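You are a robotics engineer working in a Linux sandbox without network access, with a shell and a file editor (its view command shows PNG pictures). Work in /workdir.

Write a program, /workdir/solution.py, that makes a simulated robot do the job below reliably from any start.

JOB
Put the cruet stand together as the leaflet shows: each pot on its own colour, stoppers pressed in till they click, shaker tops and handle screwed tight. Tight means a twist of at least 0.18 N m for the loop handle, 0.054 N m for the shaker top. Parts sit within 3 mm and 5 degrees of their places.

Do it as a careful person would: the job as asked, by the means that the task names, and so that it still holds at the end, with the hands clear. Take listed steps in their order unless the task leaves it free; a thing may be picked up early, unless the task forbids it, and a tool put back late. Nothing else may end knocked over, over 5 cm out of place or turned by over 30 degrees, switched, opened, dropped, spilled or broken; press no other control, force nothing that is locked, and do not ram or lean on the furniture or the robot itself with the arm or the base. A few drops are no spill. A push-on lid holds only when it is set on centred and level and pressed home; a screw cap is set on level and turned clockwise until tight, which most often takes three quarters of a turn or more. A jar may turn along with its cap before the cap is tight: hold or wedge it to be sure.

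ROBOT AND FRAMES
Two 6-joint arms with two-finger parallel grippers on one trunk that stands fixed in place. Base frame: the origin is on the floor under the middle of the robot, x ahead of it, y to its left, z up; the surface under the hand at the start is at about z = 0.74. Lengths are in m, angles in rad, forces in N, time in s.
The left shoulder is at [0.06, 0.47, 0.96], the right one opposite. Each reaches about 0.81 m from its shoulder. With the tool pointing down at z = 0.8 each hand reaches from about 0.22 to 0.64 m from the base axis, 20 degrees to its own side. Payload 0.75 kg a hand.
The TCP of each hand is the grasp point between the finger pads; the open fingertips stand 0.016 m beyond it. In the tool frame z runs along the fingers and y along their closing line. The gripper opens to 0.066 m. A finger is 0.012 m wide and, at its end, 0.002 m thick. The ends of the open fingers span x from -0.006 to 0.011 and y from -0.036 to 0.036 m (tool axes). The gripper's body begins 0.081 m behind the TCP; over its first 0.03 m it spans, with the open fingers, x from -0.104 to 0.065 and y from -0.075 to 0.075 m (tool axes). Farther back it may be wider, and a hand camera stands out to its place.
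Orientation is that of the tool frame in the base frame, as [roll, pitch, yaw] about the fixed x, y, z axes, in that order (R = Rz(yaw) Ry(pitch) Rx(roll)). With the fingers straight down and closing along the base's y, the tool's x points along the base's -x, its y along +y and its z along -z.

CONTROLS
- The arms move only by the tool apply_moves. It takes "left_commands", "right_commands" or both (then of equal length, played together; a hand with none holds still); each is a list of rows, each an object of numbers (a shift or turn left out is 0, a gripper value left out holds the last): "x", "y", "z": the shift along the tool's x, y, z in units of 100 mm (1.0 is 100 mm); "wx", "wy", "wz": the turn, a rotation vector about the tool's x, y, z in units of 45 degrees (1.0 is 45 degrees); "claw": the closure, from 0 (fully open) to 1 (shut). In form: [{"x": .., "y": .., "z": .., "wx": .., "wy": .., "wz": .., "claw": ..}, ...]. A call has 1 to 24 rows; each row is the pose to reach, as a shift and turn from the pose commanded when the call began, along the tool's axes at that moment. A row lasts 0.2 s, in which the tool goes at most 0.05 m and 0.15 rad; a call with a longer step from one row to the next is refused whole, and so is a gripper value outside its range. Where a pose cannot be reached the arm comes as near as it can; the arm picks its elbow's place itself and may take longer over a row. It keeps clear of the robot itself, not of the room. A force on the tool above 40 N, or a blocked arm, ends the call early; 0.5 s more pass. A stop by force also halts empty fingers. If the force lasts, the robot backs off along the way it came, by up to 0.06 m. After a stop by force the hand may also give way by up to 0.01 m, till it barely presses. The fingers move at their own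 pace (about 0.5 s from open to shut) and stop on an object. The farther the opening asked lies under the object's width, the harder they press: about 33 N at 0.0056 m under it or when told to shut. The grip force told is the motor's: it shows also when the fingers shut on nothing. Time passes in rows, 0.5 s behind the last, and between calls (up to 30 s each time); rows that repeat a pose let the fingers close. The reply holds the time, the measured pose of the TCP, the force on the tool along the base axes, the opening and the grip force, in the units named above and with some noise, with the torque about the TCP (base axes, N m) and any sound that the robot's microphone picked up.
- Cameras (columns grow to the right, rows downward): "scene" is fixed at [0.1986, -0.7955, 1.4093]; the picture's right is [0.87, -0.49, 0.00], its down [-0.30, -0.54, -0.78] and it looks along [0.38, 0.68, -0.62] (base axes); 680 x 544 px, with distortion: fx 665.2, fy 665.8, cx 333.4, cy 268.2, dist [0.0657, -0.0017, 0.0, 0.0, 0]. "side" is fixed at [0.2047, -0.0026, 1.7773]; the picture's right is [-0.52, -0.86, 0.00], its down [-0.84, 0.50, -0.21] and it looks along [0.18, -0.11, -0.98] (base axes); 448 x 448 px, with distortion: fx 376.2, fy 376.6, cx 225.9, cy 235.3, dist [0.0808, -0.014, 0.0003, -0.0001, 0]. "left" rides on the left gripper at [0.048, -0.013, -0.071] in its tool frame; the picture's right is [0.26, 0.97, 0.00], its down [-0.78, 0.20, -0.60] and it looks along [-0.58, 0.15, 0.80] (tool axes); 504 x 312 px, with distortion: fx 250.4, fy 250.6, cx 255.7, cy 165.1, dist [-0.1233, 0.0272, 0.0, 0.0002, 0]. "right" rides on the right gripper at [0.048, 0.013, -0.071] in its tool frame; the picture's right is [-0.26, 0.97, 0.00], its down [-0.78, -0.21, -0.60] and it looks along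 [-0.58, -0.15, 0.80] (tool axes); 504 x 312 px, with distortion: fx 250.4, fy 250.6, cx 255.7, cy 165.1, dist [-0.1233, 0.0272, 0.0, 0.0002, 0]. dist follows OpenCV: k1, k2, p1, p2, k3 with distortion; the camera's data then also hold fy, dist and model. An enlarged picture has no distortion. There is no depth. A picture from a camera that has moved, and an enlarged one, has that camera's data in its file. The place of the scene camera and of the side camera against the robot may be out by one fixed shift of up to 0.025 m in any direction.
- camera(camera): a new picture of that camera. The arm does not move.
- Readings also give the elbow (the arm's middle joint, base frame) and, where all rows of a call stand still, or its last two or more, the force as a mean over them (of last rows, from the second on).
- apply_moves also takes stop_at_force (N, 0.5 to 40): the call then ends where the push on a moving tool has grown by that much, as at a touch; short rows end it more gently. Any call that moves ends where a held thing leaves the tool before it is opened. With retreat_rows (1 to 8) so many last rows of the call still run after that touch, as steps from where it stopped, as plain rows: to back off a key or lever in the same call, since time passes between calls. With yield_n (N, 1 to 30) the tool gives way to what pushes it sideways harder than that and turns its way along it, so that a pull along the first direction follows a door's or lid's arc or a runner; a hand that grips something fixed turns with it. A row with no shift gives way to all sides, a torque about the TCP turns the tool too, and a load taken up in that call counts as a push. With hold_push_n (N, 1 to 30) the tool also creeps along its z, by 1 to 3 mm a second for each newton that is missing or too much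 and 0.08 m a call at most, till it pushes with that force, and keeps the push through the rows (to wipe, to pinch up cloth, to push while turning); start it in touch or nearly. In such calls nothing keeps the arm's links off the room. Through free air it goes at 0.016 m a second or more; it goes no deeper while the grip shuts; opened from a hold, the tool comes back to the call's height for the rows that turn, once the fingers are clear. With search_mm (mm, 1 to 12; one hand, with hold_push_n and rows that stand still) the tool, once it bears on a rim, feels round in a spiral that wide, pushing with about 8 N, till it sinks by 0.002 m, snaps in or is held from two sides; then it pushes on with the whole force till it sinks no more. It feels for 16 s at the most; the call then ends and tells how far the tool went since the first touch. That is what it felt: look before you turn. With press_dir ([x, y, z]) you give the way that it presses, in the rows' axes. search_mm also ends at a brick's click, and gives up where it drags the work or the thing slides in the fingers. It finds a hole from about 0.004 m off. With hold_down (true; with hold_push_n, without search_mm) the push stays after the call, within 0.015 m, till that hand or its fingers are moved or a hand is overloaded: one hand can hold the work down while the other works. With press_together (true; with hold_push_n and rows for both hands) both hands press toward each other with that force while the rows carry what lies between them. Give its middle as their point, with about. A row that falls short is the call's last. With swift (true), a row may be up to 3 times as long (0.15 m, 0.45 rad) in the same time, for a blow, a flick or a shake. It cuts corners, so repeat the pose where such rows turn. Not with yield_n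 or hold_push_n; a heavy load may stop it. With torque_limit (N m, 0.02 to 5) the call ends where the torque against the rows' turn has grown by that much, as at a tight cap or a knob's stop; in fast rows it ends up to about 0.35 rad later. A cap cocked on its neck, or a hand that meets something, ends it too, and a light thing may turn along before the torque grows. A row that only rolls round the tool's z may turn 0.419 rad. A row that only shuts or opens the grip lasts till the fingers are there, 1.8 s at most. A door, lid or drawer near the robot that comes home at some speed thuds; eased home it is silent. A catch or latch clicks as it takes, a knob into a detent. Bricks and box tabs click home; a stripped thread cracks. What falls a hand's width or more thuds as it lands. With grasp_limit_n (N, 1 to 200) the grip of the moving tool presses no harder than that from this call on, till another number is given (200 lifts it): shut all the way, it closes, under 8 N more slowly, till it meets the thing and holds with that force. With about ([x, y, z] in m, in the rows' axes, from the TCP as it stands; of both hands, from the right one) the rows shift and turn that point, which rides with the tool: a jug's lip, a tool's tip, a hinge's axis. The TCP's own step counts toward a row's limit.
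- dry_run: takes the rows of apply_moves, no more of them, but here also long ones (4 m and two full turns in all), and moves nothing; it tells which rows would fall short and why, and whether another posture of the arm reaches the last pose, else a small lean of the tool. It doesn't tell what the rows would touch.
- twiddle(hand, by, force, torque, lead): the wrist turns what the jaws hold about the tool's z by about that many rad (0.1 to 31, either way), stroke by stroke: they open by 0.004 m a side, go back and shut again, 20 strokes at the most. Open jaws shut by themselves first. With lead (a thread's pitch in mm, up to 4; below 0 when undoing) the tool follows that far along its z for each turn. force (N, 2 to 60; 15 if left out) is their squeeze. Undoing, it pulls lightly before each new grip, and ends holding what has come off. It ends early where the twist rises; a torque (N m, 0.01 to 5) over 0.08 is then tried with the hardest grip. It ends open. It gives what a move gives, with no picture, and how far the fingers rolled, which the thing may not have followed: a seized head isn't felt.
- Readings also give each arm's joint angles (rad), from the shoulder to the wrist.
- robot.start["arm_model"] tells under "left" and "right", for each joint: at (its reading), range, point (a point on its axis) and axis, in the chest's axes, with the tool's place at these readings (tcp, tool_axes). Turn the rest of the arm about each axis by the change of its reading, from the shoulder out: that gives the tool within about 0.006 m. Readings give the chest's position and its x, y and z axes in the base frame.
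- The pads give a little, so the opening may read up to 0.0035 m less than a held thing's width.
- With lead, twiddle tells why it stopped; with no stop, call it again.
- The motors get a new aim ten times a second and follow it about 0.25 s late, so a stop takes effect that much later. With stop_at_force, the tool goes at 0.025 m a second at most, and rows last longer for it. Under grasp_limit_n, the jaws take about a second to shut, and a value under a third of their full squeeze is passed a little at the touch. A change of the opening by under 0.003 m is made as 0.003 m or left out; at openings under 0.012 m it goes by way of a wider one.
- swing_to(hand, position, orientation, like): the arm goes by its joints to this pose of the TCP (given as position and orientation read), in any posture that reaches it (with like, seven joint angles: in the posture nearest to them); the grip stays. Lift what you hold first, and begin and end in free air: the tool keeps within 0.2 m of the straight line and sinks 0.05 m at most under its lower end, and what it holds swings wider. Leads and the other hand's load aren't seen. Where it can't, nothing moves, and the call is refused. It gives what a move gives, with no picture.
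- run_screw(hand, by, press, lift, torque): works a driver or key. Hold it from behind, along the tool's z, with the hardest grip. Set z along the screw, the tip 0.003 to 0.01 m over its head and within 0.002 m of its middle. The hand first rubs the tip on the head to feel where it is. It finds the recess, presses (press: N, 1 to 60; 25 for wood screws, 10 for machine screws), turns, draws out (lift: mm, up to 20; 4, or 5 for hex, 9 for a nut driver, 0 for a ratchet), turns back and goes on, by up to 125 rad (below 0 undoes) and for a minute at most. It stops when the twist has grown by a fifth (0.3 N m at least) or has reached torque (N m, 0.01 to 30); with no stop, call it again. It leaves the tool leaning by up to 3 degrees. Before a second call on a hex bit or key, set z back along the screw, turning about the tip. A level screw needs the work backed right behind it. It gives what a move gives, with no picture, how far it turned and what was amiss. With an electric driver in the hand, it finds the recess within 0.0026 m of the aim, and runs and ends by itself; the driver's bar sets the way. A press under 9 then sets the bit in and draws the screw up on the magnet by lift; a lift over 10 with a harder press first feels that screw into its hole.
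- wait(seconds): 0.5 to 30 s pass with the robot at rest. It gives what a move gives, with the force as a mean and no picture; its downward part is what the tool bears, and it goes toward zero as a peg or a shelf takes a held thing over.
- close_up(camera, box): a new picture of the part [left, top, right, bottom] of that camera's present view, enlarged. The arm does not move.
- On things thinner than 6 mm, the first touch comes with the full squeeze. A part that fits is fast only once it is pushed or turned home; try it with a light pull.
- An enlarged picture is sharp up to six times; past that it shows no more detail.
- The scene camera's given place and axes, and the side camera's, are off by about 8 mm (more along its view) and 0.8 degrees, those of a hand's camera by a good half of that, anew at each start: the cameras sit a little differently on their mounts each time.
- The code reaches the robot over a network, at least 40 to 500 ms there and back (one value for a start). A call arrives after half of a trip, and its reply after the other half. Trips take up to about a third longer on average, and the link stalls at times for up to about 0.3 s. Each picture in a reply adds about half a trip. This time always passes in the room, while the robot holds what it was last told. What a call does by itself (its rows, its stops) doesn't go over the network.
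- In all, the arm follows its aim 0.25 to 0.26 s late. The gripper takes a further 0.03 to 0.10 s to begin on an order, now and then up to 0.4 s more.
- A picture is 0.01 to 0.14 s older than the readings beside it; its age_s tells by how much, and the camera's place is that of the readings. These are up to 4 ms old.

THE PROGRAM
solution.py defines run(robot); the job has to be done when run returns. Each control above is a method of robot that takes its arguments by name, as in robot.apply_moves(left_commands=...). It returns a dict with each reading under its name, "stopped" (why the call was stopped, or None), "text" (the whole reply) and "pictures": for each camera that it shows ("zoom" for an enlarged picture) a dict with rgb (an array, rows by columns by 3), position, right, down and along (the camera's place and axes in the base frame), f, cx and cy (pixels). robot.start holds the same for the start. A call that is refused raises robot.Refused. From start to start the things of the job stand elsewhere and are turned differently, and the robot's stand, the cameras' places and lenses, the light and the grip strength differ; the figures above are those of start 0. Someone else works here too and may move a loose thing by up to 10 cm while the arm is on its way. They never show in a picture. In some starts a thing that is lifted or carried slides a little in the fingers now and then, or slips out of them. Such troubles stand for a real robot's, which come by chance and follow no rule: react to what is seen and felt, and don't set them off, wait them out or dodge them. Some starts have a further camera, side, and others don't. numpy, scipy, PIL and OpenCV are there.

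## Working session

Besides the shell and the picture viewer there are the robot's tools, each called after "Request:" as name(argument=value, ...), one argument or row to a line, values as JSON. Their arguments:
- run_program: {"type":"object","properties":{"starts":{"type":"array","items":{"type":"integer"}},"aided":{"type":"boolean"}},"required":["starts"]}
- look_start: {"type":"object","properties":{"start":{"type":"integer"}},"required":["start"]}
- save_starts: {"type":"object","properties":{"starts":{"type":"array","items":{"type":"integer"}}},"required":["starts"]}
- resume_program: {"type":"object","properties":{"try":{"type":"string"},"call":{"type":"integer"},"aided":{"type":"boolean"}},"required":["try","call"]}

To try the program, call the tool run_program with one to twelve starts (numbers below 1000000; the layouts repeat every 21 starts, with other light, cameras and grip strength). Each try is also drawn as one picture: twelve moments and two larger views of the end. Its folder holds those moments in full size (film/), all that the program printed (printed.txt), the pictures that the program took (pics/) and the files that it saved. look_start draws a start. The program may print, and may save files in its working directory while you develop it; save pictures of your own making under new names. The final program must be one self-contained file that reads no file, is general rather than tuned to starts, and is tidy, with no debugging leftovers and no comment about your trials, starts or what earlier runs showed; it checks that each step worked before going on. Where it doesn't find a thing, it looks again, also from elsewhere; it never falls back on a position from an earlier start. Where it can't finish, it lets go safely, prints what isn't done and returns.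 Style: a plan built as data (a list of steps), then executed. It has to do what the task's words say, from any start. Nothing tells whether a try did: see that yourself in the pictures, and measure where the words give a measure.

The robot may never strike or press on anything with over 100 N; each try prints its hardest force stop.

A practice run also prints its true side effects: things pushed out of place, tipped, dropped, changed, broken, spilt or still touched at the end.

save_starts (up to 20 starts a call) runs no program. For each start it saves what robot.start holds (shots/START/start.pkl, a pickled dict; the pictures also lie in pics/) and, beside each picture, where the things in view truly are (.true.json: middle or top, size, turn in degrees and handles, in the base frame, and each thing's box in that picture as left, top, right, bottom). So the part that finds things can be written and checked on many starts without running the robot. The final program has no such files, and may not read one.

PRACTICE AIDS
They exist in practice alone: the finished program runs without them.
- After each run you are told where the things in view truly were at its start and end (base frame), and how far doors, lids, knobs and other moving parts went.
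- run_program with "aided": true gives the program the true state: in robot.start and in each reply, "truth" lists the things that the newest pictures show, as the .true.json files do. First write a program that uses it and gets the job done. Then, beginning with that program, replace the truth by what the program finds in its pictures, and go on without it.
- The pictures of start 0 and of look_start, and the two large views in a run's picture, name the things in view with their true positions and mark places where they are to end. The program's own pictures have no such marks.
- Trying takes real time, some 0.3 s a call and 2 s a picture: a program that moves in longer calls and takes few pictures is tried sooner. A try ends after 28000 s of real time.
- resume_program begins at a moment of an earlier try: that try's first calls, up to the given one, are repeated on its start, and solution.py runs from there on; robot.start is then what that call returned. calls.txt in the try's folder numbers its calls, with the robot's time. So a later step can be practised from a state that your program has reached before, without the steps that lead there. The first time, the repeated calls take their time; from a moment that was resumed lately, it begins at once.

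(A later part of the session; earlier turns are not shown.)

```bash
cd /workdir && cat src/f_bench.py src/f_scout.py
```

```text
from e_plan import *

KIT = (('base', 'base', 'metal'), ('collar', 'collar', 'metal'), ('gallery', 'gallery', 'metal'),
       ('oil cruet', 'cruet', 'green'), ('vinegar cruet', 'cruet', 'brown'), ('sauce cruet', 'cruet', 'red'),
       ('oil stopper', 'stopper', 'green'), ('vinegar stopper', 'stopper', 'brown'),
       ('sauce stopper', 'stopper', 'red'), ('salt shaker', 'shaker', 'white'), ('pepper shaker', 'shaker', 'black'),
       ('first top', 'top', 'metal'), ('second top', 'top', 'metal'), ('crock', 'crock', 'yellow'),
       ('liner', 'liner', 'blue'), ('lid', 'lid', 'yellow'), ('handle', 'handle', 'metal'), ('rest', 'rest', 'wood'))
PARKED = (0.25, -15, 1.08, 0, 0)
OPEN = 0.066
# How far the robot's own plinth reaches ahead, and how high it stands over the table.
PLINTH = (0.195, 0.1)


def station(arm, distance, azimuth, height, tilt, roll):
    """Joint angles for a tool pose given around the shoulder, in degrees and mirrored for the left arm."""
    mirror = 1 if arm.side == 'right' else -1
    azimuth = mirror * azimuth * DEG
    point = SHOULDER[arm.side] * (1, 1, 0) + (distance * np.cos(azimuth), distance * np.sin(azimuth), height)
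    return arm.solve(tool_pose(point, azimuth, tilt * DEG, mirror * roll * DEG))


def hull_of(points):
    """The sides of an outline round the points: outward normals, and how far out each side lies."""
    normals = spin(EZ, np.arange(24) * np.pi / 12)[:, :2, 0]
    return normals, (points @ normals.T).max(0)


def outside(hull, points):
    return (points[..., :2] @ hull[0].T - hull[1]).max(-1)


class Bench:
    """The arms, what is known of the things on the table, and the ways to look at them."""

    def __init__(self, robot):
        self.robot = robot
        self.arms = [Arm(robot, side) for side in SHOULDER]
        self.things = {name: Thing(name, kind, colour) for name, kind, colour in KIT}
        self.base = self.things['base']
        self.dice, self.failures, self.attempt, self.shunned = np.random.default_rng(0), 0, np.eye(4), []
        self.forget()

    def forget(self):
        self.rig, self.field, self.court, self.back = Rig(self.arms), None, None, 0.8
        for thing in self.things.values():
            thing.pose = None
        for arm in self.arms:
            arm.errors = np.zeros(15)

    def missing(self):
        return [thing for thing in self.things.values() if thing.pose is None]

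    def standing(self, *skip):
        held = [arm.load for arm in self.arms]
        return [t for t in self.things.values() if t.pose is not None and t not in skip and t not in held]

    def solids(self, *skip):
        return np.vstack([TRUNK] + [solids_of(t.shape, t.pose) for t in self.standing(*skip)])

    def space(self, *skip):
        return Space(self.solids(*skip), self.ground, self.shunned)

    def fence(self):
        """Take the patch that the kit is spread over as the only part of the table that is known to be clear."""
        points = np.vstack([thing.skin[:, :2] for thing in self.standing()])
        self.field = hull_of(np.array([thing.middle[:2] for thing in self.standing()]))
        self.court, self.back = hull_of(np.vstack([points, points * (0, 1)])), points[:, 0].max()

    def table(self, radius):
        """Places on the table where a disc of this radius lies within the patch."""
        places = block(np.arange(250, 750, 12), np.arange(-700, 700, 12), (1000 * TABLE,))
        return places[outside(self.field, places) < -radius]

    def ground(self, points):
        beyond = 0.13 if self.court is None else outside(self.court, points)
        unknown = max([0] + [2 * thing.shape.middle[2] + 0.005 for thing in self.missing() if thing.kind != 'handle'])
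        walls = np.clip(2.5 * (points[..., 0] - self.back - 0.03), 0, 0.35) + PLINTH[1] * (points[..., 0] < PLINTH[0])
        return TABLE + np.maximum(np.clip(1.2 * (beyond - 0.03), unknown, 0.15), walls)

    def others(self, arm, *skip):
        shown = [(t.shape, t.pose) for t in self.standing(*skip)]
        return shown + ([(arm.load.shape, arm.tool @ arm.hold)] if arm and arm.load and arm.load not in skip else [])

    def way(self, arm, goal):
        return route(arm, goal, self.space(), carry(arm.hold, arm.load.shape.skin) if arm.load else np.zeros((0, 3)))

    def go(self, arm, goal):
        stopped = arm.follow(self.way(arm, goal))
        if stopped or np.linalg.norm((arm.tool - arm.place(goal))[:3, 3]) > 0.015:
            raise Trouble('the %s arm was held up on its way' % arm.side)

    def park(self, arm):
        goal = station(arm, *PARKED)
        if np.abs(goal - arm.q).max() > 0.15:
            self.go(arm, goal)

    def make_way(self, arm):
        for other in self.arms:
            if other is not arm:
                self.park(other)

    def note(self, view, thing, T, shape, **more):  # dev
        self.robot.note('fit', name=thing.name, pose=T, errors=view.arm.errors.copy(), q=view.reading, gap=view.gap, side=view.arm.side, others=[(t.kind, t.pose) for t in self.standing(thing)], shiny=shape.shiny, pic=view.number, told=view.arm.told_mount, **more)  # dev

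    def wide(self, arm):
        arm.call('wait', seconds=0.5)
        return View(self.robot.camera(camera=arm.side)['pictures'][arm.side], arm)

    def zoom(self, arm, box):
        return View(self.robot.close_up(camera=arm.side, box=[int(edge) for edge in box])['pictures']['zoom'], arm)

    def photo(self, arm, points, border=0.0):
        """An enlarged picture that takes in these points."""
        arm.call('wait', seconds=0.5)
        lens = View(arm.first_picture, arm, arm.reading)
        uv, pad = lens.project(points), border / lens.pixel(points.mean(0)) + 3
        low, high = np.clip(uv.min(0) - pad, 0, lens.size), np.clip(uv.max(0) + pad, 0, lens.size)
        half = np.maximum((high - low) / 2, 24)
        middle = np.clip((low + high) / 2, half, lens.size - half)
        return self.zoom(arm, np.round(np.r_[middle - half, middle + half]))

    def viewpoints(self, arm, point, distance, count=1500):
        """Joint angles from which the camera has the point in free sight, and what each costs."""
        draw = self.dice.uniform
        tools = tool_pose(np.zeros((count, 3)), heading(point - arm.shoulder) + draw(-1.3, 1.3, count),
                          draw(0, 1, count) ** 2, draw(-np.pi, np.pi, count))
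        sight = arm.mount[:3, :3] @ unit((0, -0.26, 1))
        aim = arm.mount[:3, 3] + sight * draw(0.9, 1.15, (count, 1)) * distance
        tools[:, :3, 3] = point - np.einsum('nij,nj->ni', tools[:, :3, :3], aim)
        tools = tools[(tools[:, :3, :3] @ sight)[:, 2] < -0.55]
        cost = burden(arm, raised(tools, -0.02), arm.gap + 0.02, self.space(), 0.02)
        return arm.solve(tools[np.isfinite(cost)]), cost[np.isfinite(cost)]
from f_bench import *

STATIONS = ((0.25, 15, 1.08, 0, 0), (0.45, 60, 1.05, 0, 55), (0.58, 52, 1.0, 30, 140), (0.6, 15, 1.0, 30, 140),
            (0.42, 35, 1.02, 30, 140))
LYING = ('stopper', 'handle')
# Large things are looked for first, so that their parts are not taken for small ones.
WAVES = (('rest', 'gallery', 'cruet'), ('shaker', 'crock', 'liner', 'lid', 'collar', 'top', 'handle'), ('stopper',))
# Lift in mm, slope and roll in degrees, of a thing that lies partly on the rest.
PROPPED = {'stopper': [(5, slope, 0) for slope in (-40, -20, 20, 40)] + [(10, 0, 0)],
           'handle': [(lift, slope, roll) for lift, slope in ((4, -5), (4, 5), (9, 0)) for roll in (-20, 0, 20)]}


def lies(T):
    return 0.3 < lean(T) < 2.8


def level(T, shape):
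    """The pose nearest to T in which the shape rests on the bare table."""
    rest = min(shape.rests(), key=lambda rest: abs(lean(rest) - lean(T)))
    flat = pose((*carry(T, shape.middle[None])[0, :2], TABLE), EZ * heading(T[:3, 2 if lies(T) else 0])) @ rest
    roll = heading((np.linalg.inv(flat) @ T)[:3, 0])
    return flat @ spin(EZ, roll if shape.round else np.pi * round(roll / np.pi))


def attitudes(kind, fallen):
    """For the way in which a kind is usually found, or for all that it can rest in, its poses over the origin."""
    shape = SHAPES[kind]
    for rest in shape.rests():
        if fallen or (lies(rest) if kind in LYING else lean(rest) < 0.3):
            span = 2 * np.pi if lies(rest) or kind == 'rest' else np.pi / 3 if kind in ('base', 'gallery') else 0
            count = int(span * shape.radius / (5.5 * MM)) + 1
            yield spin(EZ, np.arange(count) * span / count) @ rest


def seen_as(thing, T):
    return thing.shape.polished() if thing.kind == 'top' or thing.kind == 'handle' and lies(T) else thing.shape


def guises(thing):
    return [thing.shape] + [thing.shape.polished()] * (thing.kind in ('top', 'handle'))


def standout(views, shape, poses, colour):
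    """How much more of this colour the shape has at each pose than the table round it."""
    halo = carry(poses, shape.middle[None]) + spin(EZ, AZIMUTHS[::4])[:, :3, 0] * (shape.radius + 0.008)
    around_it = 0 if colour in ('metal', 'white') else tinted(views, halo, colour).mean(-1)
    return tinted(views, carry(poses, shape.core), colour).mean(-1) - 0.6 * around_it


class Scout(Bench):
    """Finding the things, and the arms' own errors."""

    def survey(self):
        """Look over the whole table with both hand cameras, and find every thing."""
        views = []
        self.forget()
        for arm in self.arms:
            arm.jaws(OPEN)
            arm.lift(max(0, 1.02 - arm.tool[2, 3]), 0.04)
            arm.follow(station(arm, *PARKED))
        for arm in self.arms:
            for place in STATIONS:
                arm.follow(station(arm, *place))
                views += [self.wide(arm), self.zoom(arm, (0, 0, 252, 156)), self.zoom(arm, (252, 0, 504, 156))]
            arm.follow(station(arm, *PARKED))
        views += self.calibrate(self.spot_base(views[::3]))
        self.identify([view.refresh() for view in views])
        self.adjust(views)
        self.fence()
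        self.search([thing.middle for thing in self.standing()], views)
        self.fence()

    def spot_base(self, views, least=0.08):
        """The base's rough pose, from whichever single picture shows it best."""
        shape, found = self.base.shape, []
        wells = np.array([np.add(around(k), (0, 0, 14)) for k in range(6)]) * MM
        for pot in self.standing():
            if pot.fitted and pot.guide.kind == 'gallery':
                wells[WELLS.index(pot.colour)] += pot.shape.middle
        for view in views:
            for score, T in zip(*Atlas([view], 3 * MM).peaks(shape, next(attitudes('base', False))[::2], 3)):
                match = np.array([tinted([view], carry(T, wells), colour) for colour in WELLS])
                found += [(score * np.roll(match, -k, 1).diagonal().mean(), T @ spin(EZ, k * np.pi / 3)) for k in range(6)]
        log('base', *sorted((round(float(s), 2) for s, _ in found), reverse=True)[:8])
        score, T = max(found, key=lambda entry: entry[0])
        if score < least:
            raise Trouble('the base is not to be seen')
        return T

    def calibrate(self, T):
        """Find both arms' errors from pictures of the base, taken in very different postures."""
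        self.base.pose, self.back = T, T[0, 3] + 0.1
        shape, spot, views = self.base.shape, Spot(T, (0.05, 0.05, 0.3 * MM, 0.002, 0.002, 0.2)), []
        for arm in self.arms:
            qs, _ = self.viewpoints(arm, T[:3, 3] + 0.017 * EZ, 0.3, 4000)
            tools = arm.place(qs)
            qs = qs[(tools[:, 2, 3] > 0.9) & (tools[:, 0, 3] < T[0, 3] - 0.03) & (np.abs(qs[:, 3]) < 1.4)]
            if len(qs) < 6:
                raise Trouble('the %s hand cannot get a view of the base' % arm.side)
            chosen = [qs[:, 5].argmax()]
            while len(chosen) < 6:
                chosen.append(np.linalg.norm((qs[:, None] - qs[chosen]) * (3, 1, 1, 1.5, 1.5, 1), axis=2).min(1).argmax())
            for count, q in enumerate(sorted(qs[chosen], key=lambda q: q[5])):
                self.go(arm, q)
                reach = 0.032 / (1 + count) ** 0.7
                start = spot.pose if count else self.spot_base([self.wide(arm)])
                views.append(self.photo(arm, carry(start, shape.skin), reach))
                doubt = leeway(start, start, reach / MM / 2, reach / MM / 10)
                turns = AZIMUTHS[:5] * 0.4 - 8 * DEG if count < 2 else np.zeros(1)
                start = slide(views[-1], shape, start @ spin(EZ, turns), doubt, 0.04)[0][1]
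                fit = Fit(views[-1], shape, Fit(views[-1], shape, start, doubt, reach=5 * MM).pose, doubt, prior=start)
                self.rig.add(spot, fit)
                self.rig.solve()
            self.park(arm)
        for _ in range(2):
            self.rig.sights = []
            fits = [Fit(view.refresh(), shape, spot.pose, leeway(T, T, 4, 0.7), reach=2 * MM) for view in views]
            for fit in fits:
                self.rig.add(spot, fit)
            self.rig.solve()
        log('calibrate', np.array([fit.support for fit in fits]), self.rig.misfit, spot.pose[:3, 3], *[a.errors / np.r_[[DEG] * 6, [MM] * 6, [DEG] * 3] for a in self.arms])
        if sum(fit.support < 0.3 or misfit > 40 for fit, misfit in zip(fits, self.rig.misfit)) > 1:
            raise Trouble('the pictures of the base do not agree')
        self.base.pose = spot.pose
        return views

    def adjust(self, views):
        """Sharpen the arms' errors with all the standing things, and then the things' poses."""
        self.rig.sights, spots = [], {}
        for thing in self.standing():
            if not lies(thing.pose):
                T, shape = level(thing.pose, thing.shape), seen_as(thing, thing.pose)
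                spots[thing] = Spot(T, (0.05, 0.05, 0.3 * MM, 0.002, 0.002, 0.1))
                others, doubt = self.others(None, thing), leeway(T, T, (3, 3, 2), 0.5)
                for view in views:
                    if view.focal[0] > 300 and view.clear(view.project(thing.middle), 15):
                        for _, start in slide(view, shape, [T], doubt, 4 * MM, others):
                            fit = Fit(view, shape, start, doubt, others, reach=2 * MM)
                            if fit.share > 0.6 and fit.support > 0.4:
                                self.rig.add(spots[thing], fit)
        self.rig.solve(3)
        views = [view.refresh() for view in views]
        for thing in self.standing():
            thing.pose = spots[thing].pose if thing in spots else self.examine(views, thing, level(thing.pose, thing.shape))[0]

    def search(self, clues, views=(), fallen=False):
        """Look from ever new places, nearest the clues first, till every thing is known beyond doubt."""
        views, sought = list(views), [thing for thing in self.things.values() if thing.pose is None or thing.doubtful]
        places = block(np.arange(230, 800, 25), np.arange(-700, 701, 25), (1000 * TABLE + 15,))
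        likely = np.exp(-np.linalg.norm((places[:, None] - clues)[..., :2], axis=2).min(1) / 0.07)
        checked = np.full((1, 3), np.inf)
        for turn in range(7):
            doubtful = [thing for thing in sought if thing.pose is not None and thing.doubtful]
            fresh = [thing for thing in doubtful if np.linalg.norm(checked - thing.middle, axis=1).min() > 0.02]
            log('search', turn, 'missing', [t.name for t in self.missing()], 'doubtful', [(t.name, round(t.sup, 2), t in fresh) for t in doubtful])
            if not (fresh or self.missing() or doubtful and turn < 2):
                break
            for thing in fresh:
                checked = np.vstack([checked, thing.middle])
                views += self.close_views(thing)
            for _ in range(2 if self.missing() or not fresh else 0):
                wanted = likely * np.exp(-sum(np.minimum(view.merit(places), 1) for view in views))
                near = np.linalg.norm(places - places[wanted.argmax()], axis=1) < 0.09
                arm = self.vantage(places[near], wanted[near], views[-1:])
                views += [self.photo(arm, places[near], 0.02), self.wide(arm)]
            for thing in sought:
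                thing.pose = None if thing.doubtful else thing.pose
            self.identify(views, fallen)
        for thing in sought:
            thing.doubtful = False
        if self.missing():
            raise Trouble('the %s is nowhere to be seen' % self.missing()[0].name)

    def vantage(self, places, wanted, earlier):
        """Bring a camera to where it sees most of the wanted places, away from the earlier views; returns its arm."""
        others, options = self.others(None), []
        for arm in self.arms:
            qs, costs = self.viewpoints(arm, places.mean(0), 0.2 + 0.7 * np.ptp(places, axis=0).max() ** 1.2)
            for q, cost in zip(qs[:20], costs):
                lens = View(arm.first_picture, arm, q - arm.offset)
                seen = lens.merit(places) * lens.unhidden(places + 0.012 * unit(lens.eye - places), others)
                fresh = min([1] + [np.linalg.norm(view.eye - lens.eye) / 0.15 for view in earlier])
                options.append((np.sum(wanted * seen) * fresh / (4 + cost + 0.3 * np.abs(q - arm.q).max()), arm, q))
        for _, arm, q in sorted(options, key=lambda option: -option[0])[:6]:
            try:
                self.way(arm, q)
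            except Trouble:
                continue
            self.make_way(arm)
            self.go(arm, q)
            return arm
        raise Trouble('there is no place to look from')

    def close_views(self, thing, border=0.02):
        """Enlarged pictures of a thing from two sides."""
        views, core = [], carry(thing.pose, thing.shape.core)
        for _ in range(2):
            views.append(self.photo(self.vantage(core, 1, views), core, border))
        return views

    def inspect(self, thing, lifts=(0,)):
        """The pose and support of a thing that is about where it is thought to be, tipped, or a lift higher."""
        views, others, middle, found = self.close_views(thing), self.others(None, thing), pose(thing.middle), []
        yaws = np.zeros(1) if thing.shape.round else np.arange(-40, 41, 20 if thing.kind == 'handle' else 8) * DEG
        upright = [T for lift in lifts for T in raised(thing.pose, lift) @ spin(EZ, yaws)]
        tipped = [middle @ pose(turn=around(i, 10 * DEG)) @ np.linalg.inv(middle) @ raised(thing.pose, lifts[-1] / 2)
                  for i in range(6)]
        for shape in guises(thing):
            slid = [slide(view, shape, upright + tipped, leeway(thing.pose, middle, (5, 5, 0.5), 0.1), 9 * MM, others)
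                    for view in views]
            for T in upright + [T for best in slid for _, T in best[:3]]:
                found.append((*triangulate(views, shape, T, leeway(T, middle, 2.5, (2, 2, 10)), others), shape))
        T, support, shape = max(found, key=lambda entry: entry[1])
        log('inspect', thing.name, '%.2f' % support, 'P' * shape.shiny, (T - thing.pose)[:3, 3] * 1e3, gap_between(thing.pose, T)[3:] / DEG)
        [self.note(view, thing, T, shape, prior=thing.pose, how='inspect') for view in views]  # dev
        return T, support

    def find_base(self):
        """Find the base anew, and with it all that is fitted on it."""
        base, views = self.base, []
        for _ in range(2):
            arm = self.vantage(base.skin, 1, views)
            views += [self.photo(arm, base.skin, 0.02), self.wide(arm)]
        found, built_on = [], self.things['collar'].fitted
        for T in [self.spot_base(views[1::2], 0 if built_on else 0.08), base.pose][:1 + built_on]:
            self.shift_stand(T)
            T, support = triangulate(views, base.shape, T, leeway(T, T, (5, 5, 0.3), (0.1, 0.1, 4)),
                                     self.others(None, base), (6 * MM, 3 * MM, 2 * MM))
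            found.append((support + 0.05 * len(found), T))
        support, T = max(found, key=lambda entry: entry[0])
        log('find_base', support, T[:3, 3], heading(T[:3, 0]) / DEG)
        if support < 0.3:
            raise Lost(base)
        self.shift_stand(level(T, base.shape))

    def shift_stand(self, T):
        shift = T @ np.linalg.inv(self.base.pose)
        for thing in self.standing():
            if thing.fitted or thing is self.base:
                thing.pose = shift @ thing.pose

    def identify(self, views, fallen=False):
        """Give a pose to each missing thing that the pictures show."""
        atlas = Atlas(views)
        for wave in WAVES:
            found = []
            for kind in wave:
                things = [thing for thing in self.missing() if thing.kind == kind]
                for poses in attitudes(kind, fallen) if things else ():
                    found += self.candidates(views, things, *atlas.peaks(SHAPES[kind], poses, 300))
            for merit, thing, T in sorted(found, key=lambda entry: -entry[0]):
                if merit > 0.27 and self.vacant(carry(T, np.vstack([thing.shape.skin, thing.shape.core]))):
                    if thing.pose is None:
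                        thing.pose, thing.doubtful = T, merit < 0.43
                        thing.sup = merit; log('  found', thing.name, '%.2f' % merit, thing.middle * 1e3, '%.0f' % (lean(T) / DEG))  # dev

    def candidates(self, views, things, scores, poses):
        """Merit, thing and pose for the likeliest places of these things, which are all of one kind."""
        shape, picks, found = things[0].shape, set(), []
        footprints = carry(poses, shape.core)[:, :, None] * (1, 1, 0)
        free = self.vacant(footprints, *[self.things['rest']] * (things[0].kind in LYING)).mean(1) > 0.7
        for thing in things:
            ranks = scores * free * standout(views, shape, poses, thing.colour)
            picks |= {k for k in np.argsort(-ranks)[:4 + len(things)] if ranks[k] > 0.5 * ranks.max()}
        for k in picks:
            T, support = self.examine(views, things[0], poses[k])
            found += [(support * tinted(views, carry(T, shape.core), thing.colour).mean() ** 0.5, thing, T) for thing in things]
        return found

    def vacant(self, points, *skip):
        """Whether each set of points lies neither in nor under a known thing."""
        lifted = np.maximum(points, (-9, -9, TABLE + 3.6 * MM))
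        return room(lifted, 0, self.solids(*skip)) > -2.5 * MM

    def examine(self, views, thing, T):
        """Fit a thing that seems to be at T in the pictures that show it best; returns its pose and support."""
        shape, others, rest = seen_as(thing, T), self.others(None, thing), self.things['rest']
        skin = carry(T, shape.skin)
        merits = [np.mean(view.merit(skin) * view.unhidden(skin, others)) for view in views]
        chosen = []
        for k in np.argsort(merits)[::-1]:
            if merits[k] > 0.15 * max(merits) and all(np.linalg.norm(views[k].eye - v.eye) > 0.02 for v in chosen):
                chosen.append(views[k])
        middle = pose(carry(T, shape.middle[None])[0])
        starts = T @ spin(EZ, AZIMUTHS[::6]) if thing.kind == 'gallery' else [T]
        shifts, turns = (3, 3, 0.7), (1, 1, 2 if thing.kind in ('gallery', 'rest') else 0.1)
        if lies(T) and chosen:
            ways, turns = [(0, 0, 0)], (2, 2, 8)
            if rest.pose is not None and room(skin[None], 0, solids_of(rest.shape, rest.pose)) < 6 * MM:
                ways, shifts, turns = ways + PROPPED.get(thing.kind, []), 3, 10
            yaws = AZIMUTHS[::2] if shape.radius < 0.04 else np.array([0, -5, 5, -10, 10]) * DEG
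            starts = [middle @ pose(lift * MM * EZ, yaw * EZ) @ np.linalg.inv(middle) @ T @ pose(shape.middle)
                      @ spin(EY, slope * DEG) @ spin(EZ, roll * DEG) @ pose(-shape.middle)
                      for lift, slope, roll in ways for yaw in yaws]
            slid = slide(chosen[0], shape, starts, leeway(T, middle, (5, 5, 0.1), 0.1), 0.012, others)
            starts = [start for _, start in slid[:5]] or [T]
        found = []
        for start in starts:
            doubt = leeway(start, pose(carry(start, shape.middle[None])[0]), shifts, turns)
            found.append(triangulate(chosen[:3], shape, start, doubt, others))
        return max(found, key=lambda entry: entry[1])
```

```bash
cd /workdir && cat src/g_hands.py
```

```text
from f_scout import *

# Height at which each kind is gripped and its width there, in mm.
GRIP = {'base': (35, 8), 'collar': (20, 20), 'gallery': (16.5, 21), 'cruet': (100, 22), 'stopper': (25.5, 20),
        'shaker': (47.5, 36), 'top': (9.5, 36), 'crock': (47.5, 36), 'liner': (50, 36), 'lid': (20.5, 14),
        'handle': (80, 13)}
# Height, width, roll and tilts of further grips, good enough to get a thing out of a tight or a far spot.
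ACROSS, REACHING = [tilt for tilt in range(-130, 131, 10) if abs(tilt) >= 50], (-70, -60, -50, 50, 60, 70)
MAKESHIFTS = {**{kind: [(*GRIP[kind], 0, REACHING)] for kind in GRIP},
              'collar': [(25, 20, 0, REACHING)], 'shaker': [(57, 28.6, 0, REACHING)],
              'stopper': [(25.5, 20, 0, ACROSS), (13, 21, 0, ACROSS), (17.5, 35, 90, [90]), (17.5, 35, -90, [90])],
              'handle': [(80, 13, 0, ACROSS), (55, 15, 0, ACROSS), (LOOP_HEIGHT, 50, 0, ACROSS)]}
# Sideways offsets at which a part is offered to its place, in rounds of four with a fresh look before each.
PROBES = np.vstack([[(0, 0, 0)] + [around(i, radius) for i in range(first, 6, 2)]
                    for radius in (2.2, 3.5) for first in (0, 1)]) * MM
FINGERTIPS = 0.016
GOOD = 0.72
Grasp = collections.namedtuple('Grasp', 'arm tool point width')


def grip_point(thing):
    return GRIP[thing.kind][0] * MM * EZ


def seen(thing, support):
    """Whether a fit can be believed; the outline of a small thing more easily finds some edges by chance."""
    return support > (0.3 if thing.shape.radius > 0.06 else 0.42)


class Grasps:
    """The tool poses in which a kind can be gripped, in its own frame, by way and by azimuth round its axis."""

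    def __init__(self, kind):
        ways = [(*GRIP[kind], 0, tilt, depth, True) for tilt in range(-170, 181, 10) for depth in (7, 3.5)]
        ways += [(*grip, tilt, depth, False) for *grip, tilts in MAKESHIFTS[kind] for tilt in tilts for depth in (5, -1)]
        heights, widths, rolls, tilts, depths, self.final = (np.array(column) for column in zip(*ways))
        self.points, self.widths = heights[:, None] * MM * EZ, widths * MM
        self.tools = (tool_pose(self.points[:, None], AZIMUTHS, tilts[:, None] * DEG, rolls[:, None] * DEG)
                      @ pose((-1.2 * MM, 0, -FINGERTIPS) + depths[:, None, None] * MM * EZ))
        self.usable = np.array([room(carry(tools, hand_skin(width + 2 * MM)[0]), 0, SHAPES[kind].solids, 2 * MM) > -0.5 * MM
                                for tools, width in zip(self.tools, self.widths)])
        # Grips that are shallow, slanted, or leave the camera looking along the table, are less exact.
        self.awkward = ((7 - depths) / 4 + (tilts / 70) ** 2 + np.clip((np.abs(tilts + 35) - 40) / 25, 0, 1.7) ** 2)[:, None]
        self.awkward += 1.0 * ~self.final[:, None]


GRASPS = {kind: Grasps(kind) for kind in GRIP}


def graspable(tools):
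    return (tools[..., 2, 2] < 0.05) & (np.abs(tools[..., 2, 1]) < 0.2)


def cheapest(cost):
    return np.unravel_index(cost.argmin(), cost.shape)


def apart(A, B, shape):
    """How far any part of the shape moves between two poses."""
    return np.linalg.norm(carry(A, shape.core) - carry(B, shape.core), axis=-1).max()


def settled(T, shape):
    """T, or the pose at rest on the table if that is as good as the same."""
    flat = level(T, shape)
    return flat if apart(flat, T, shape) < 2.5 * MM else T


def toward(T, other, distance):
    return pose(distance * unit((other - T)[:3, 3])) @ T


class Hands(Scout):
    """Picking things up and putting them down."""

    def handling(self, thing, T, opening, rise=0.03, without=()):
        """What it costs each arm to have its fingers round the thing at T, by way and azimuth."""
        grasps = GRASPS[thing.kind]
        tools, space = T @ grasps.tools, self.space(thing, *without)
        cost = np.full((2,) + grasps.usable.shape, np.inf)
        for width in set(grasps.widths):
            usable = grasps.usable & graspable(tools) & (grasps.widths == width)[:, None]
            for k, arm in enumerate(self.arms):
                cost[k][usable] = burden(arm, tools[usable], width + opening, space, rise)
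        return cost

    def choose(self, thing, cost):
        grasps, (side, way, azimuth) = GRASPS[thing.kind], cheapest(cost)
        thing.stuck = np.isinf(cost.min())
        if thing.stuck:
            raise Trouble('no hand can take the %s and move it as it has to be moved' % thing.name)
        return Grasp(self.arms[side], grasps.tools[way, azimuth], grasps.points[way], grasps.widths[way])

    def stops(self, thing, near, keep_out=()):
        """For each way that the thing can rest, poses on free parts of the table, the nearest ones first."""
        rests = sorted(thing.shape.rests(), key=lambda rest: abs(lean(rest) - lean(thing.pose)))
        for rest in [rest for rest in rests if lies(rest) or thing.kind not in LYING]:
            x, y, _ = np.abs(carry(rest, thing.shape.points)).T
            radius = y.max() if lies(rest) else np.hypot(x, y).max()
            turns = np.arange(8) * np.pi / 4 if lies(rest) else np.array([heading(thing.pose[:3, 0])])
            places, chosen = self.table(radius), []
            frames = pose(places[:, None], turns[:, None] * EZ)
            posts = carry(frames, block(np.linspace(-1e3, 1e3, 4) * (x.max() - radius), (0,), (5, 25)))
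            free = room(posts, radius, np.vstack([self.solids(thing), *keep_out]), radius + 0.05)
            free[outside(self.field, posts).max(-1) > -radius] = 0
            cost = np.where(free.max(1) > 0.012, np.linalg.norm(places - near, axis=1) - 3 * free.max(1), np.inf)
            while len(chosen) < 8 and np.isfinite(cost).any():
                chosen.append(cost.argmin())
                cost[np.linalg.norm(places - places[chosen[-1]], axis=1) < 0.055] = np.inf
            yield frames[chosen][free[chosen] > 0.012] @ rest

    def plan(self, thing, goal, keep_out=()):
        """The first leg of the cheapest way to the goal: its grasp, and the stop on the table, if any.

        With no goal, the thing only has to get out of the way."""
        grasps = GRASPS[thing.kind]

        def leg(picks, puts, keyed=False):
            return picks + (puts if keyed else puts.min(2, keepdims=True)) + grasps.awkward

        start = self.handling(thing, thing.pose, 0.008)
        if goal is None:
            end, best, near = np.zeros(start.shape), start + np.inf, thing.middle
        else:
            end, near = self.handling(thing, goal, 0.006, thing.entry + 0.02), (0.38, 0.3 * goal[1, 3], TABLE)
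            end[:, ~grasps.final] = np.inf
            best = np.minimum(leg(start, end) + 1.5 * (thing.kind == 'gallery'), leg(start, end, True))
        log('plan', thing.name, 'direct %.1f' % best.min(), 'pick %.1f put %.1f' % (start.min(), end.min()))
        stop = None
        if best.min() > 6.5 and np.isfinite(start).any() and np.isfinite(end).any():
            for stops in self.stops(thing, near, keep_out):
                for T in stops:
                    there = self.handling(thing, T, 0.012)
                    cost = leg(start, there, thing.kind == 'handle') + 3.5 + min(leg(there, end).min(), 20 + 5 * lean(T))
                    if cost.min() < best.min():
                        best, stop = cost, T
                if best.min() < 15:
                    break
            log('  staged %.1f' % best.min(), stop is not None and stop[:3, 3])
        return self.choose(thing, best), stop

    def match(self, view, thing, poses, doubt, reach):
        """The thing's best fit in a picture, within reach of one of these poses; the first one is the likeliest."""
        others, fits = self.others(view.arm, thing), []
        for shape in guises(thing):
            for T in [poses[0]] + [T for _, T in slide(view, shape, poses, doubt, reach, others)[:4]]:
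                rough = Fit(view, shape, T, doubt, others, reach=2.5 * MM)
                fits.append(Fit(view, shape, rough.pose, doubt, others, T, MM))
                fits[-1].shape = shape  # dev
        fullest = max(fit.share for fit in fits) + 0.01
        return max(fits, key=lambda fit: fit.support * (fit.share / fullest) ** 0.5)

    def measure(self, arm, thing, shifts, turns, farthest=0.018):
        """Fit a thing in a close picture, looking farther afield if it is not just where it should be."""
        view, middle, T = self.photo(arm, thing.skin, 0.01), pose(thing.middle), thing.pose
        doubt = leeway(T, middle, shifts, turns)
        fit = self.match(view, thing, [T], doubt, min(6 * MM, farthest))
        if fit.support < GOOD:
            yaws = np.zeros(1) if thing.shape.round and not lies(T) else np.arange(-18, 19, 3) * DEG
            far = self.match(view, thing, [T, *(middle @ spin(EZ, yaws) @ np.linalg.inv(middle) @ T)], doubt, farthest)
            log('    far %.2f after %.2f' % (far.support, fit.support))
            if far.support > fit.support + 0.08:
                fit = far
        self.note(view, thing, fit.pose, fit.shape, prior=T, how='measure', sup=fit.support, share=fit.share, args=(shifts, turns))  # dev
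        log('measure', thing.name, 'sup %.2f share %.2f' % (fit.support, fit.share), 'P' * fit.shape.shiny, (carry(fit.pose, thing.shape.middle[None])[0] - thing.middle) * 1e3, gap_between(thing.pose, fit.pose)[3:] / DEG)
        return fit

    def review(self, arm, point, *skip):
        """Make sure that the loose things in sight round this point are still where they were."""
        view = self.wide(arm)
        seen = []  # dev
        for thing in self.standing(*skip):
            if not thing.fitted and np.linalg.norm(thing.middle - point) < 0.13 + thing.shape.radius:
                doubt = leeway(thing.pose, pose(thing.middle), (3, 3, 1), (1, 1, 3))
                if view.clear(view.project(thing.skin)).mean() > 0.6:
                    fit = self.match(view, thing, [thing.pose], doubt, 5 * MM)
                    seen.append('%s %.2f/%.1f' % (thing.name, fit.support, fit.share))  # dev
                    if fit.share > 0.6 and fit.support < 0.17:
                        self.note(view, thing, fit.pose, fit.shape); log('review', *seen)  # dev
                        raise Lost(thing)
        log('review', *seen)

    def backed_off(self, arm, tool, thing):
        """The tool drawn back along its fingers, or more steeply where something stands behind it."""
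        ways = np.array([length * unit(steep * EZ - tool[:3, 2]) for steep, length in
                         ((0, 0.06), (0, 0.042), (0.5, 0.06), (0.5, 0.042), (0, 0.025), (2, 0.06), (9, 0.03))])
        tools = pose(ways[:, None] * np.array([0.4, 0.7, 1])[:, None]) @ tool
        skin, keep = hand_skin(arm.gap)
        free = room(carry(tools, skin), keep, self.solids(thing)).min(1) > -MM
        return tools[np.append((free & (ease(arm.solve(tools[:, 2])) > -0.03))[:-1], True).argmax(), 2]

    def take(self, thing, grasp):
        """Look at the thing from close by and shut the fingers on it; returns whether that grasp was still open."""
        def opening():
            gaps = grasp.width + np.array([16, 12, 8]) * MM
            costs = np.array([burden(arm, (thing.pose @ grasp.tool)[None], gap, self.space(thing))[0] for gap in gaps])
            return gaps[(costs + (0, 0.5, 1.2)).argmin()] if np.isfinite(costs).any() else None

        arm, lying, expected = grasp.arm, lies(thing.pose), thing.pose
        self.attempt = expected @ grasp.tool
        self.make_way(arm)
        arm.jaws(opening() or grasp.width + 0.008)
        self.go(arm, arm.solve(self.backed_off(arm, self.attempt, thing)))
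        fit = self.measure(arm, thing, (3, 3, 1 if lying else 0.7), (2, 2, 6) if lying else (0.3, 0.3, 2))
        if not seen(thing, fit.support):
            raise Lost(thing)
        thing.pose = settled(fit.pose, thing.shape)
        self.review(arm, thing.middle, thing)
        gap, tool = opening(), thing.pose @ grasp.tool @ pose(-arm.pads)
        if gap is None or apart(expected, thing.pose, thing.shape) > 0.012:
            log('  grasp closed')
            return False
        if abs(gap - arm.gap) > 3 * MM:
            arm.jaws(gap)
        near = toward(tool, self.backed_off(arm, tool, thing), 0.016)
        arm.line(near)
        miss = arm.settle(near, 0.01 * EZ, 2 * MM, 2)
        if np.linalg.norm(miss) < 7 * MM:
            arm.line(tool, step=0.01)
            miss = (tool - arm.tool)[:3, 3]
        if np.linalg.norm(miss) < 8 * MM:
            miss = arm.settle(tool, 0.01 * EZ, 1.2 * MM, 2)
        if np.linalg.norm(miss * (1, 1, 0.75)) > 4 * MM:
            log('miss', miss * 1e3, arm.force)
            arm.line(self.backed_off(arm, arm.tool, thing))
            raise Trouble('the fingers do not get round the %s' % thing.name)
        arm.jaws(0)
        hold = np.linalg.inv(arm.tool) @ thing.pose
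        point = carry(hold, grasp.point[None])[0]
        log('take', thing.name, arm.side, 'miss', miss * 1e3, 'gap %.1f of %.0f' % (arm.gap * 1e3, gap * 1e3), 'at', point * 1e3, 'tilt %.0f' % (180 - lean(grasp.tool) / DEG), 'q', (arm.q / DEG).round(), arm.force)
        if not -4.5 * MM < arm.gap - grasp.width < 2 * MM:
            arm.jaws(gap)
            arm.line(self.backed_off(arm, arm.tool, thing))
            raise Lost(thing)
        # The pads centre the thing between them and lay its axis along their faces, or square to them.
        axis = hold[:3, 2]
        laid = unit(axis * ((1, 0, 1) if abs(axis[1]) < 0.7 else EY))
        arm.hold = pose(point * (1, 0, 1) + arm.pads, np.cross(axis, laid)) @ pose(-point) @ hold
        arm.load, arm.grasp, arm.source = thing, grasp, thing.pose
        return True

    def in_hand(self, arm):
        """See how the held thing sits between the fingers; it may have slid or swung."""
        thing = arm.load
        view = self.photo(arm, carry(arm.tool @ arm.hold, thing.shape.skin), 8 * MM)
        T, pinch = view.tool @ arm.hold, view.tool @ pose(carry(arm.hold, arm.grasp.point[None])[0])
        doubt = leeway(T, pinch, (1.5, 1.2, 1.5), (0.8, 2, 0.8)) + leeway(T, T, 0, (0, 0, 3))
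        fit = self.match(view, thing, [T], doubt, 4 * MM)
        log('in_hand', thing.name, 'sup %.2f share %.2f' % (fit.support, fit.share), (fit.pose - T)[:3, 3] * 1e3, gap_between(T, fit.pose)[3:] / DEG)
        if fit.support < GOOD:
            swings = pinch @ spin(EY, np.arange(-32, 33, 4) * DEG) @ np.linalg.inv(pinch) @ T
            shifts = pose(np.array([0, 4, 8, 12])[:, None, None] * MM * unit(pinch[:3, 3] - view.eye))
            slid = self.match(view, thing, [T, *(shifts @ swings).reshape(-1, 4, 4)], doubt, 0.014)
            log('    slid', 'sup %.2f share %.2f' % (slid.support, slid.share), (slid.pose - T)[:3, 3] * 1e3, gap_between(T, slid.pose)[3:] / DEG)
            if slid.support > fit.support + 0.06:
                fit = slid
        self.note(view, thing, fit.pose, fit.shape, prior=T, how='in_hand', sup=fit.support, share=fit.share)  # dev
        if seen(thing, fit.support):
            expected, found = carry(np.linalg.inv(view.frame) @ [T, fit.pose], arm.grasp.point[None])[:, 0]
            if fit.support > 0.6:
                arm.biases.append((carry(arm.mount, found[None])[0, 1], arm.bias[1] + expected[2] - found[2]))
            arm.hold = arm.mount @ np.linalg.inv(view.frame) @ fit.pose
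            log('    bias', arm.side, arm.bias * 1e3)
        thing.pose = view.tool @ arm.hold

    def turned(self, arm, seat, entry=0):
        """The seat, turned about its own axis as suits the way the thing is held; None where no turn does."""
        thing = arm.load
        angles = AZIMUTHS[::18] if thing.kind == 'handle' and lies(seat) else AZIMUTHS
        seats = seat @ spin(EZ, angles)
        tools = raised(seats @ np.linalg.inv(arm.hold), (3 + self.failures) * MM)
        cost = burden(arm, tools, arm.grasp.width + 0.006, self.space(), entry + 0.02)
        cost += 30 * ~graspable(tools)
        if thing.kind == 'gallery':
            cost += 1.5 * (angles > 0) + 0.3 * np.abs(wrap(angles))
        return seats[cost.argmin()] if np.isfinite(cost).any() else None

    def go_over(self, arm, tool):
        qs = arm.solve(raised(tool, np.array([0.05, 0.035, 0.02])))
        self.go(arm, qs[np.append(ease(qs[:-1]) > -0.05, True).argmax()])

    def hover(self, arm, seat, entry=0):
        """Bring the held thing over the seat and look at it; returns the turn with which it is to be set down."""
        for _ in range(3):
            hold, T = arm.hold, self.turned(arm, seat, entry)
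            if T is None:
                raise Trouble('the %s cannot be set down the way it is held' % arm.load.name)
            self.attempt = T @ np.linalg.inv(hold)
            self.go_over(arm, raised(self.attempt, entry))
            self.in_hand(arm)
            if apart(hold, arm.hold, arm.load.shape) < 5 * MM:
                break
        return np.linalg.inv(seat) @ T

    def set_down(self, arm, stop):
        thing = arm.load
        stop = stop @ self.hover(arm, stop)
        goal = stop @ np.linalg.inv(arm.hold)
        arm.line(raised(goal, 0.007))
        arm.line(raised(goal, -0.003), step=0.004)
        T = arm.tool @ arm.hold
        fit = self.let_go(arm, raised(T, (stop - T)[2, 3]))
        if not seen(thing, fit.support):
            raise Lost(thing)
        thing.pose = settled(fit.pose, thing.shape)

    def let_go(self, arm, T):
        """Open the fingers on the thing at T, draw back, and fit it where it has stayed."""
        thing, arm.load = arm.load, None
        thing.pose = T
        arm.relax()
        arm.jaws(arm.grasp.width + 0.008)
        back = self.backed_off(arm, arm.tool, thing)
        arm.line(toward(arm.tool, back, 0.012), step=0.006)
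        arm.line(back)
        return self.measure(arm, thing, (3, 3, 1.5), (2, 2, 6))

    def fetch(self, thing, goal, keep_out=()):
        """Get the thing into a hand that can bring it to goal, by way of the table if need be."""
        for _ in range(6):
            grasp, stop = self.plan(thing, goal, keep_out)
            if self.take(thing, grasp):
                grasp.arm.lift(0.02, 0.01)
                if stop is not None:
                    self.set_down(grasp.arm, stop)
                if stop is None or goal is None:
                    return grasp.arm
        raise Trouble('the %s cannot be brought to its place' % thing.name)

    def make_room(self, thing):
        """Move neighbours away for as long as they keep every hand from the thing."""
        def cost(*without):
            return self.handling(thing, thing.pose, 0.008, without=without).min()

        for _ in range(3):
            near = [other for other in self.standing(thing) if other.host and not (other.fitted or other.stuck)
                    and np.linalg.norm(other.middle - thing.middle) < 0.13 + other.shape.radius]
            if np.isfinite(cost()) or np.isinf(cost(*near)):
                return
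            other = min(near, key=lambda other: (cost(other), np.linalg.norm(other.middle - thing.middle)))
            log('make room for', thing.name, other.name)
            self.fetch(other, None, [rod(1000 * thing.middle - 50 * EZ, 1000 * thing.middle + 200 * EZ, 70)])

    def put_away(self, arm):
        """Set the held thing back where it was taken from, or else on a free part of the table."""
        thing = arm.load
        thing.pose = arm.source
        back = [arm.source] if thing.middle[2] < TABLE + thing.shape.middle[2] + 0.01 else []
        for stops in [back, *self.stops(thing, arm.tool[:3, 3])]:
            for stop in stops:
                if self.turned(arm, stop) is not None:
                    return self.set_down(arm, stop)
        raise Trouble('there is no place to put the %s down' % thing.name)

    def sight_stand(self, arm):
        """Take a fresh look at the gallery, or else the base; returns whether it was seen, or None if it is hidden."""
        landmark = self.things['gallery'] if self.things['gallery'].fitted else self.base
        fit = self.measure(arm, landmark, (1.5, 1.5, 0.7), (0.3, 0.3, 2))
        if fit.share < 0.14:
            return None
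        if seen(landmark, fit.support - 0.1):
            T = plumb(fit.pose, grip_point(landmark), landmark.pose[2, 3])
            self.shift_stand(pose((T - self.base.pose)[:3, 3] * (1, 1, 0)) @ self.base.pose)
            landmark.pose = T
        return seen(landmark, fit.support - 0.1)

    def peephole(self, arm, pot):
        """The least step aside after which neither the held thing nor anything else hides the pot's mouth."""
        rim, load = pot.skin[pot.skin[:, 2] > pot.skin[:, 2].max() - 0.008], arm.load.shape
        steps = MM * np.array([(0, 0, 0)] + [np.add(around(i, radius), (0, 0, lift))
                                             for radius in (20, 40) for i in range(6) for lift in (0, 25)])
        tools, merits = pose(steps) @ arm.tool, -5 * np.linalg.norm(steps, axis=1)
        free = np.isfinite(burden(arm, tools, arm.gap, self.space(), 0))
        free &= room(carry(tools @ arm.hold, load.skin), 0, self.solids()) > 0.01
        for k in np.flatnonzero(free):
            lens = View(arm.first_picture, arm, arm.solve(tools[k]) - arm.offset)
            others = self.others(None, pot) + [(load, tools[k] @ arm.hold)]
            merits[k] += min(0.85, np.mean(lens.shows(rim) & lens.unhidden(rim, others)))
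        log('peephole', steps[merits.argmax()] * 1e3, '%.2f from %.2f' % (merits.max(), merits[0]))
        return steps[merits.argmax()]

    def sight(self, arm, guide):
        """Take a fresh look at the stand, and at the pot in it if the held thing is to go onto that."""
        stand = self.sight_stand(arm)
        if guide.kind in ('base', 'gallery'):
            if stand is False:
                raise Lost(guide)
            return
        start, step = arm.q, self.peephole(arm, guide)
        if step.any():
            self.go(arm, arm.solve(pose(step) @ arm.tool))
        fit = self.measure(arm, guide, (1.2, 1.2, 0.7), 1, 3 * MM if stand else 0.018)
        if fit.share > 0.25 and seen(guide, fit.support):
            guide.pose = plumb(fit.pose, grip_point(guide), guide.pose[2, 3])
        elif not stand:
            raise Lost(guide)
        if step.any():
            self.go(arm, start)

    def insert(self, arm):
        """Lower the held thing into its place, feeling for the way in; returns its seat and how far it is above."""
        thing, bite, entered = arm.load, min(arm.load.entry, 0.008), False
        for count, probe in enumerate(PROBES):
            if entered or count % 4 == 0:
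                turn = self.hover(arm, thing.seat, thing.entry)
                self.sight(arm, thing.guide)
            aim, foot = pose(probe) @ thing.mouth @ turn @ np.linalg.inv(arm.hold), arm.hold[:3, 3]
            arm.line(raised(aim, 0.012))
            arm.settle(raised(aim, 0.01), foot, 1.5 * MM, 2)
            arm.lift((aim - arm.tool)[2, 3] + 0.004, 0.004)
            arm.settle(raised(aim, 0.003), foot, 1 * MM, 5)
            aim = raised(arm.tool, (aim - arm.tool)[2, 3])
            log('probe', probe * 1e3, 'from', (arm.tool @ arm.hold - thing.mouth)[:3, 3] * 1e3)
            entered = self.lower(arm, raised(aim, -bite), 0.4 * bite, (3,)) < max(0.6 * bite, 2.2 * MM)
            log('  at', (arm.tool @ arm.hold - thing.mouth)[:3, 3] * 1e3, arm.force)
            if entered:
                shift = (thing.seat - (thing.mouth + arm.tool @ arm.hold) / 2)[:3, 3] * (1, 1, 0)
                left = self.lower(arm, pose(shift) @ raised(aim, -thing.entry), 2.5 * MM, (8, 11, 14))
                log('  down', (arm.tool @ arm.hold - thing.seat)[:3, 3] * 1e3, arm.force)
                if left < 0.008:
                    return thing.seat @ turn, left
            arm.relax()
            arm.line(raised(aim, 0.006), step=0.008)
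        raise Lost(thing.guide)

    def lower(self, arm, goal, within, pushes):
        """Go down to goal, never aiming far below the tool, and push it home; returns how far it stays above."""
        left = (arm.tool - goal)[2, 3]
        while left > 0.012:
            stopped = arm.line(raised(goal, left - 0.011), step=0.008, pressed=True)
            before, left = left, (arm.tool - goal)[2, 3]
            if stopped or before - left < 2.5 * MM:
                return left
        arm.line(raised(goal, -1.5 * MM), step=0.004, pressed=True)
        for newtons in pushes:
            if within < (arm.tool - goal)[2, 3] < 0.009:
                arm.press(goal, newtons)
                log('    push', newtons, (arm.tool - goal)[:3, 3] * 1e3, arm.force)
        return (arm.tool - goal)[2, 3]
```

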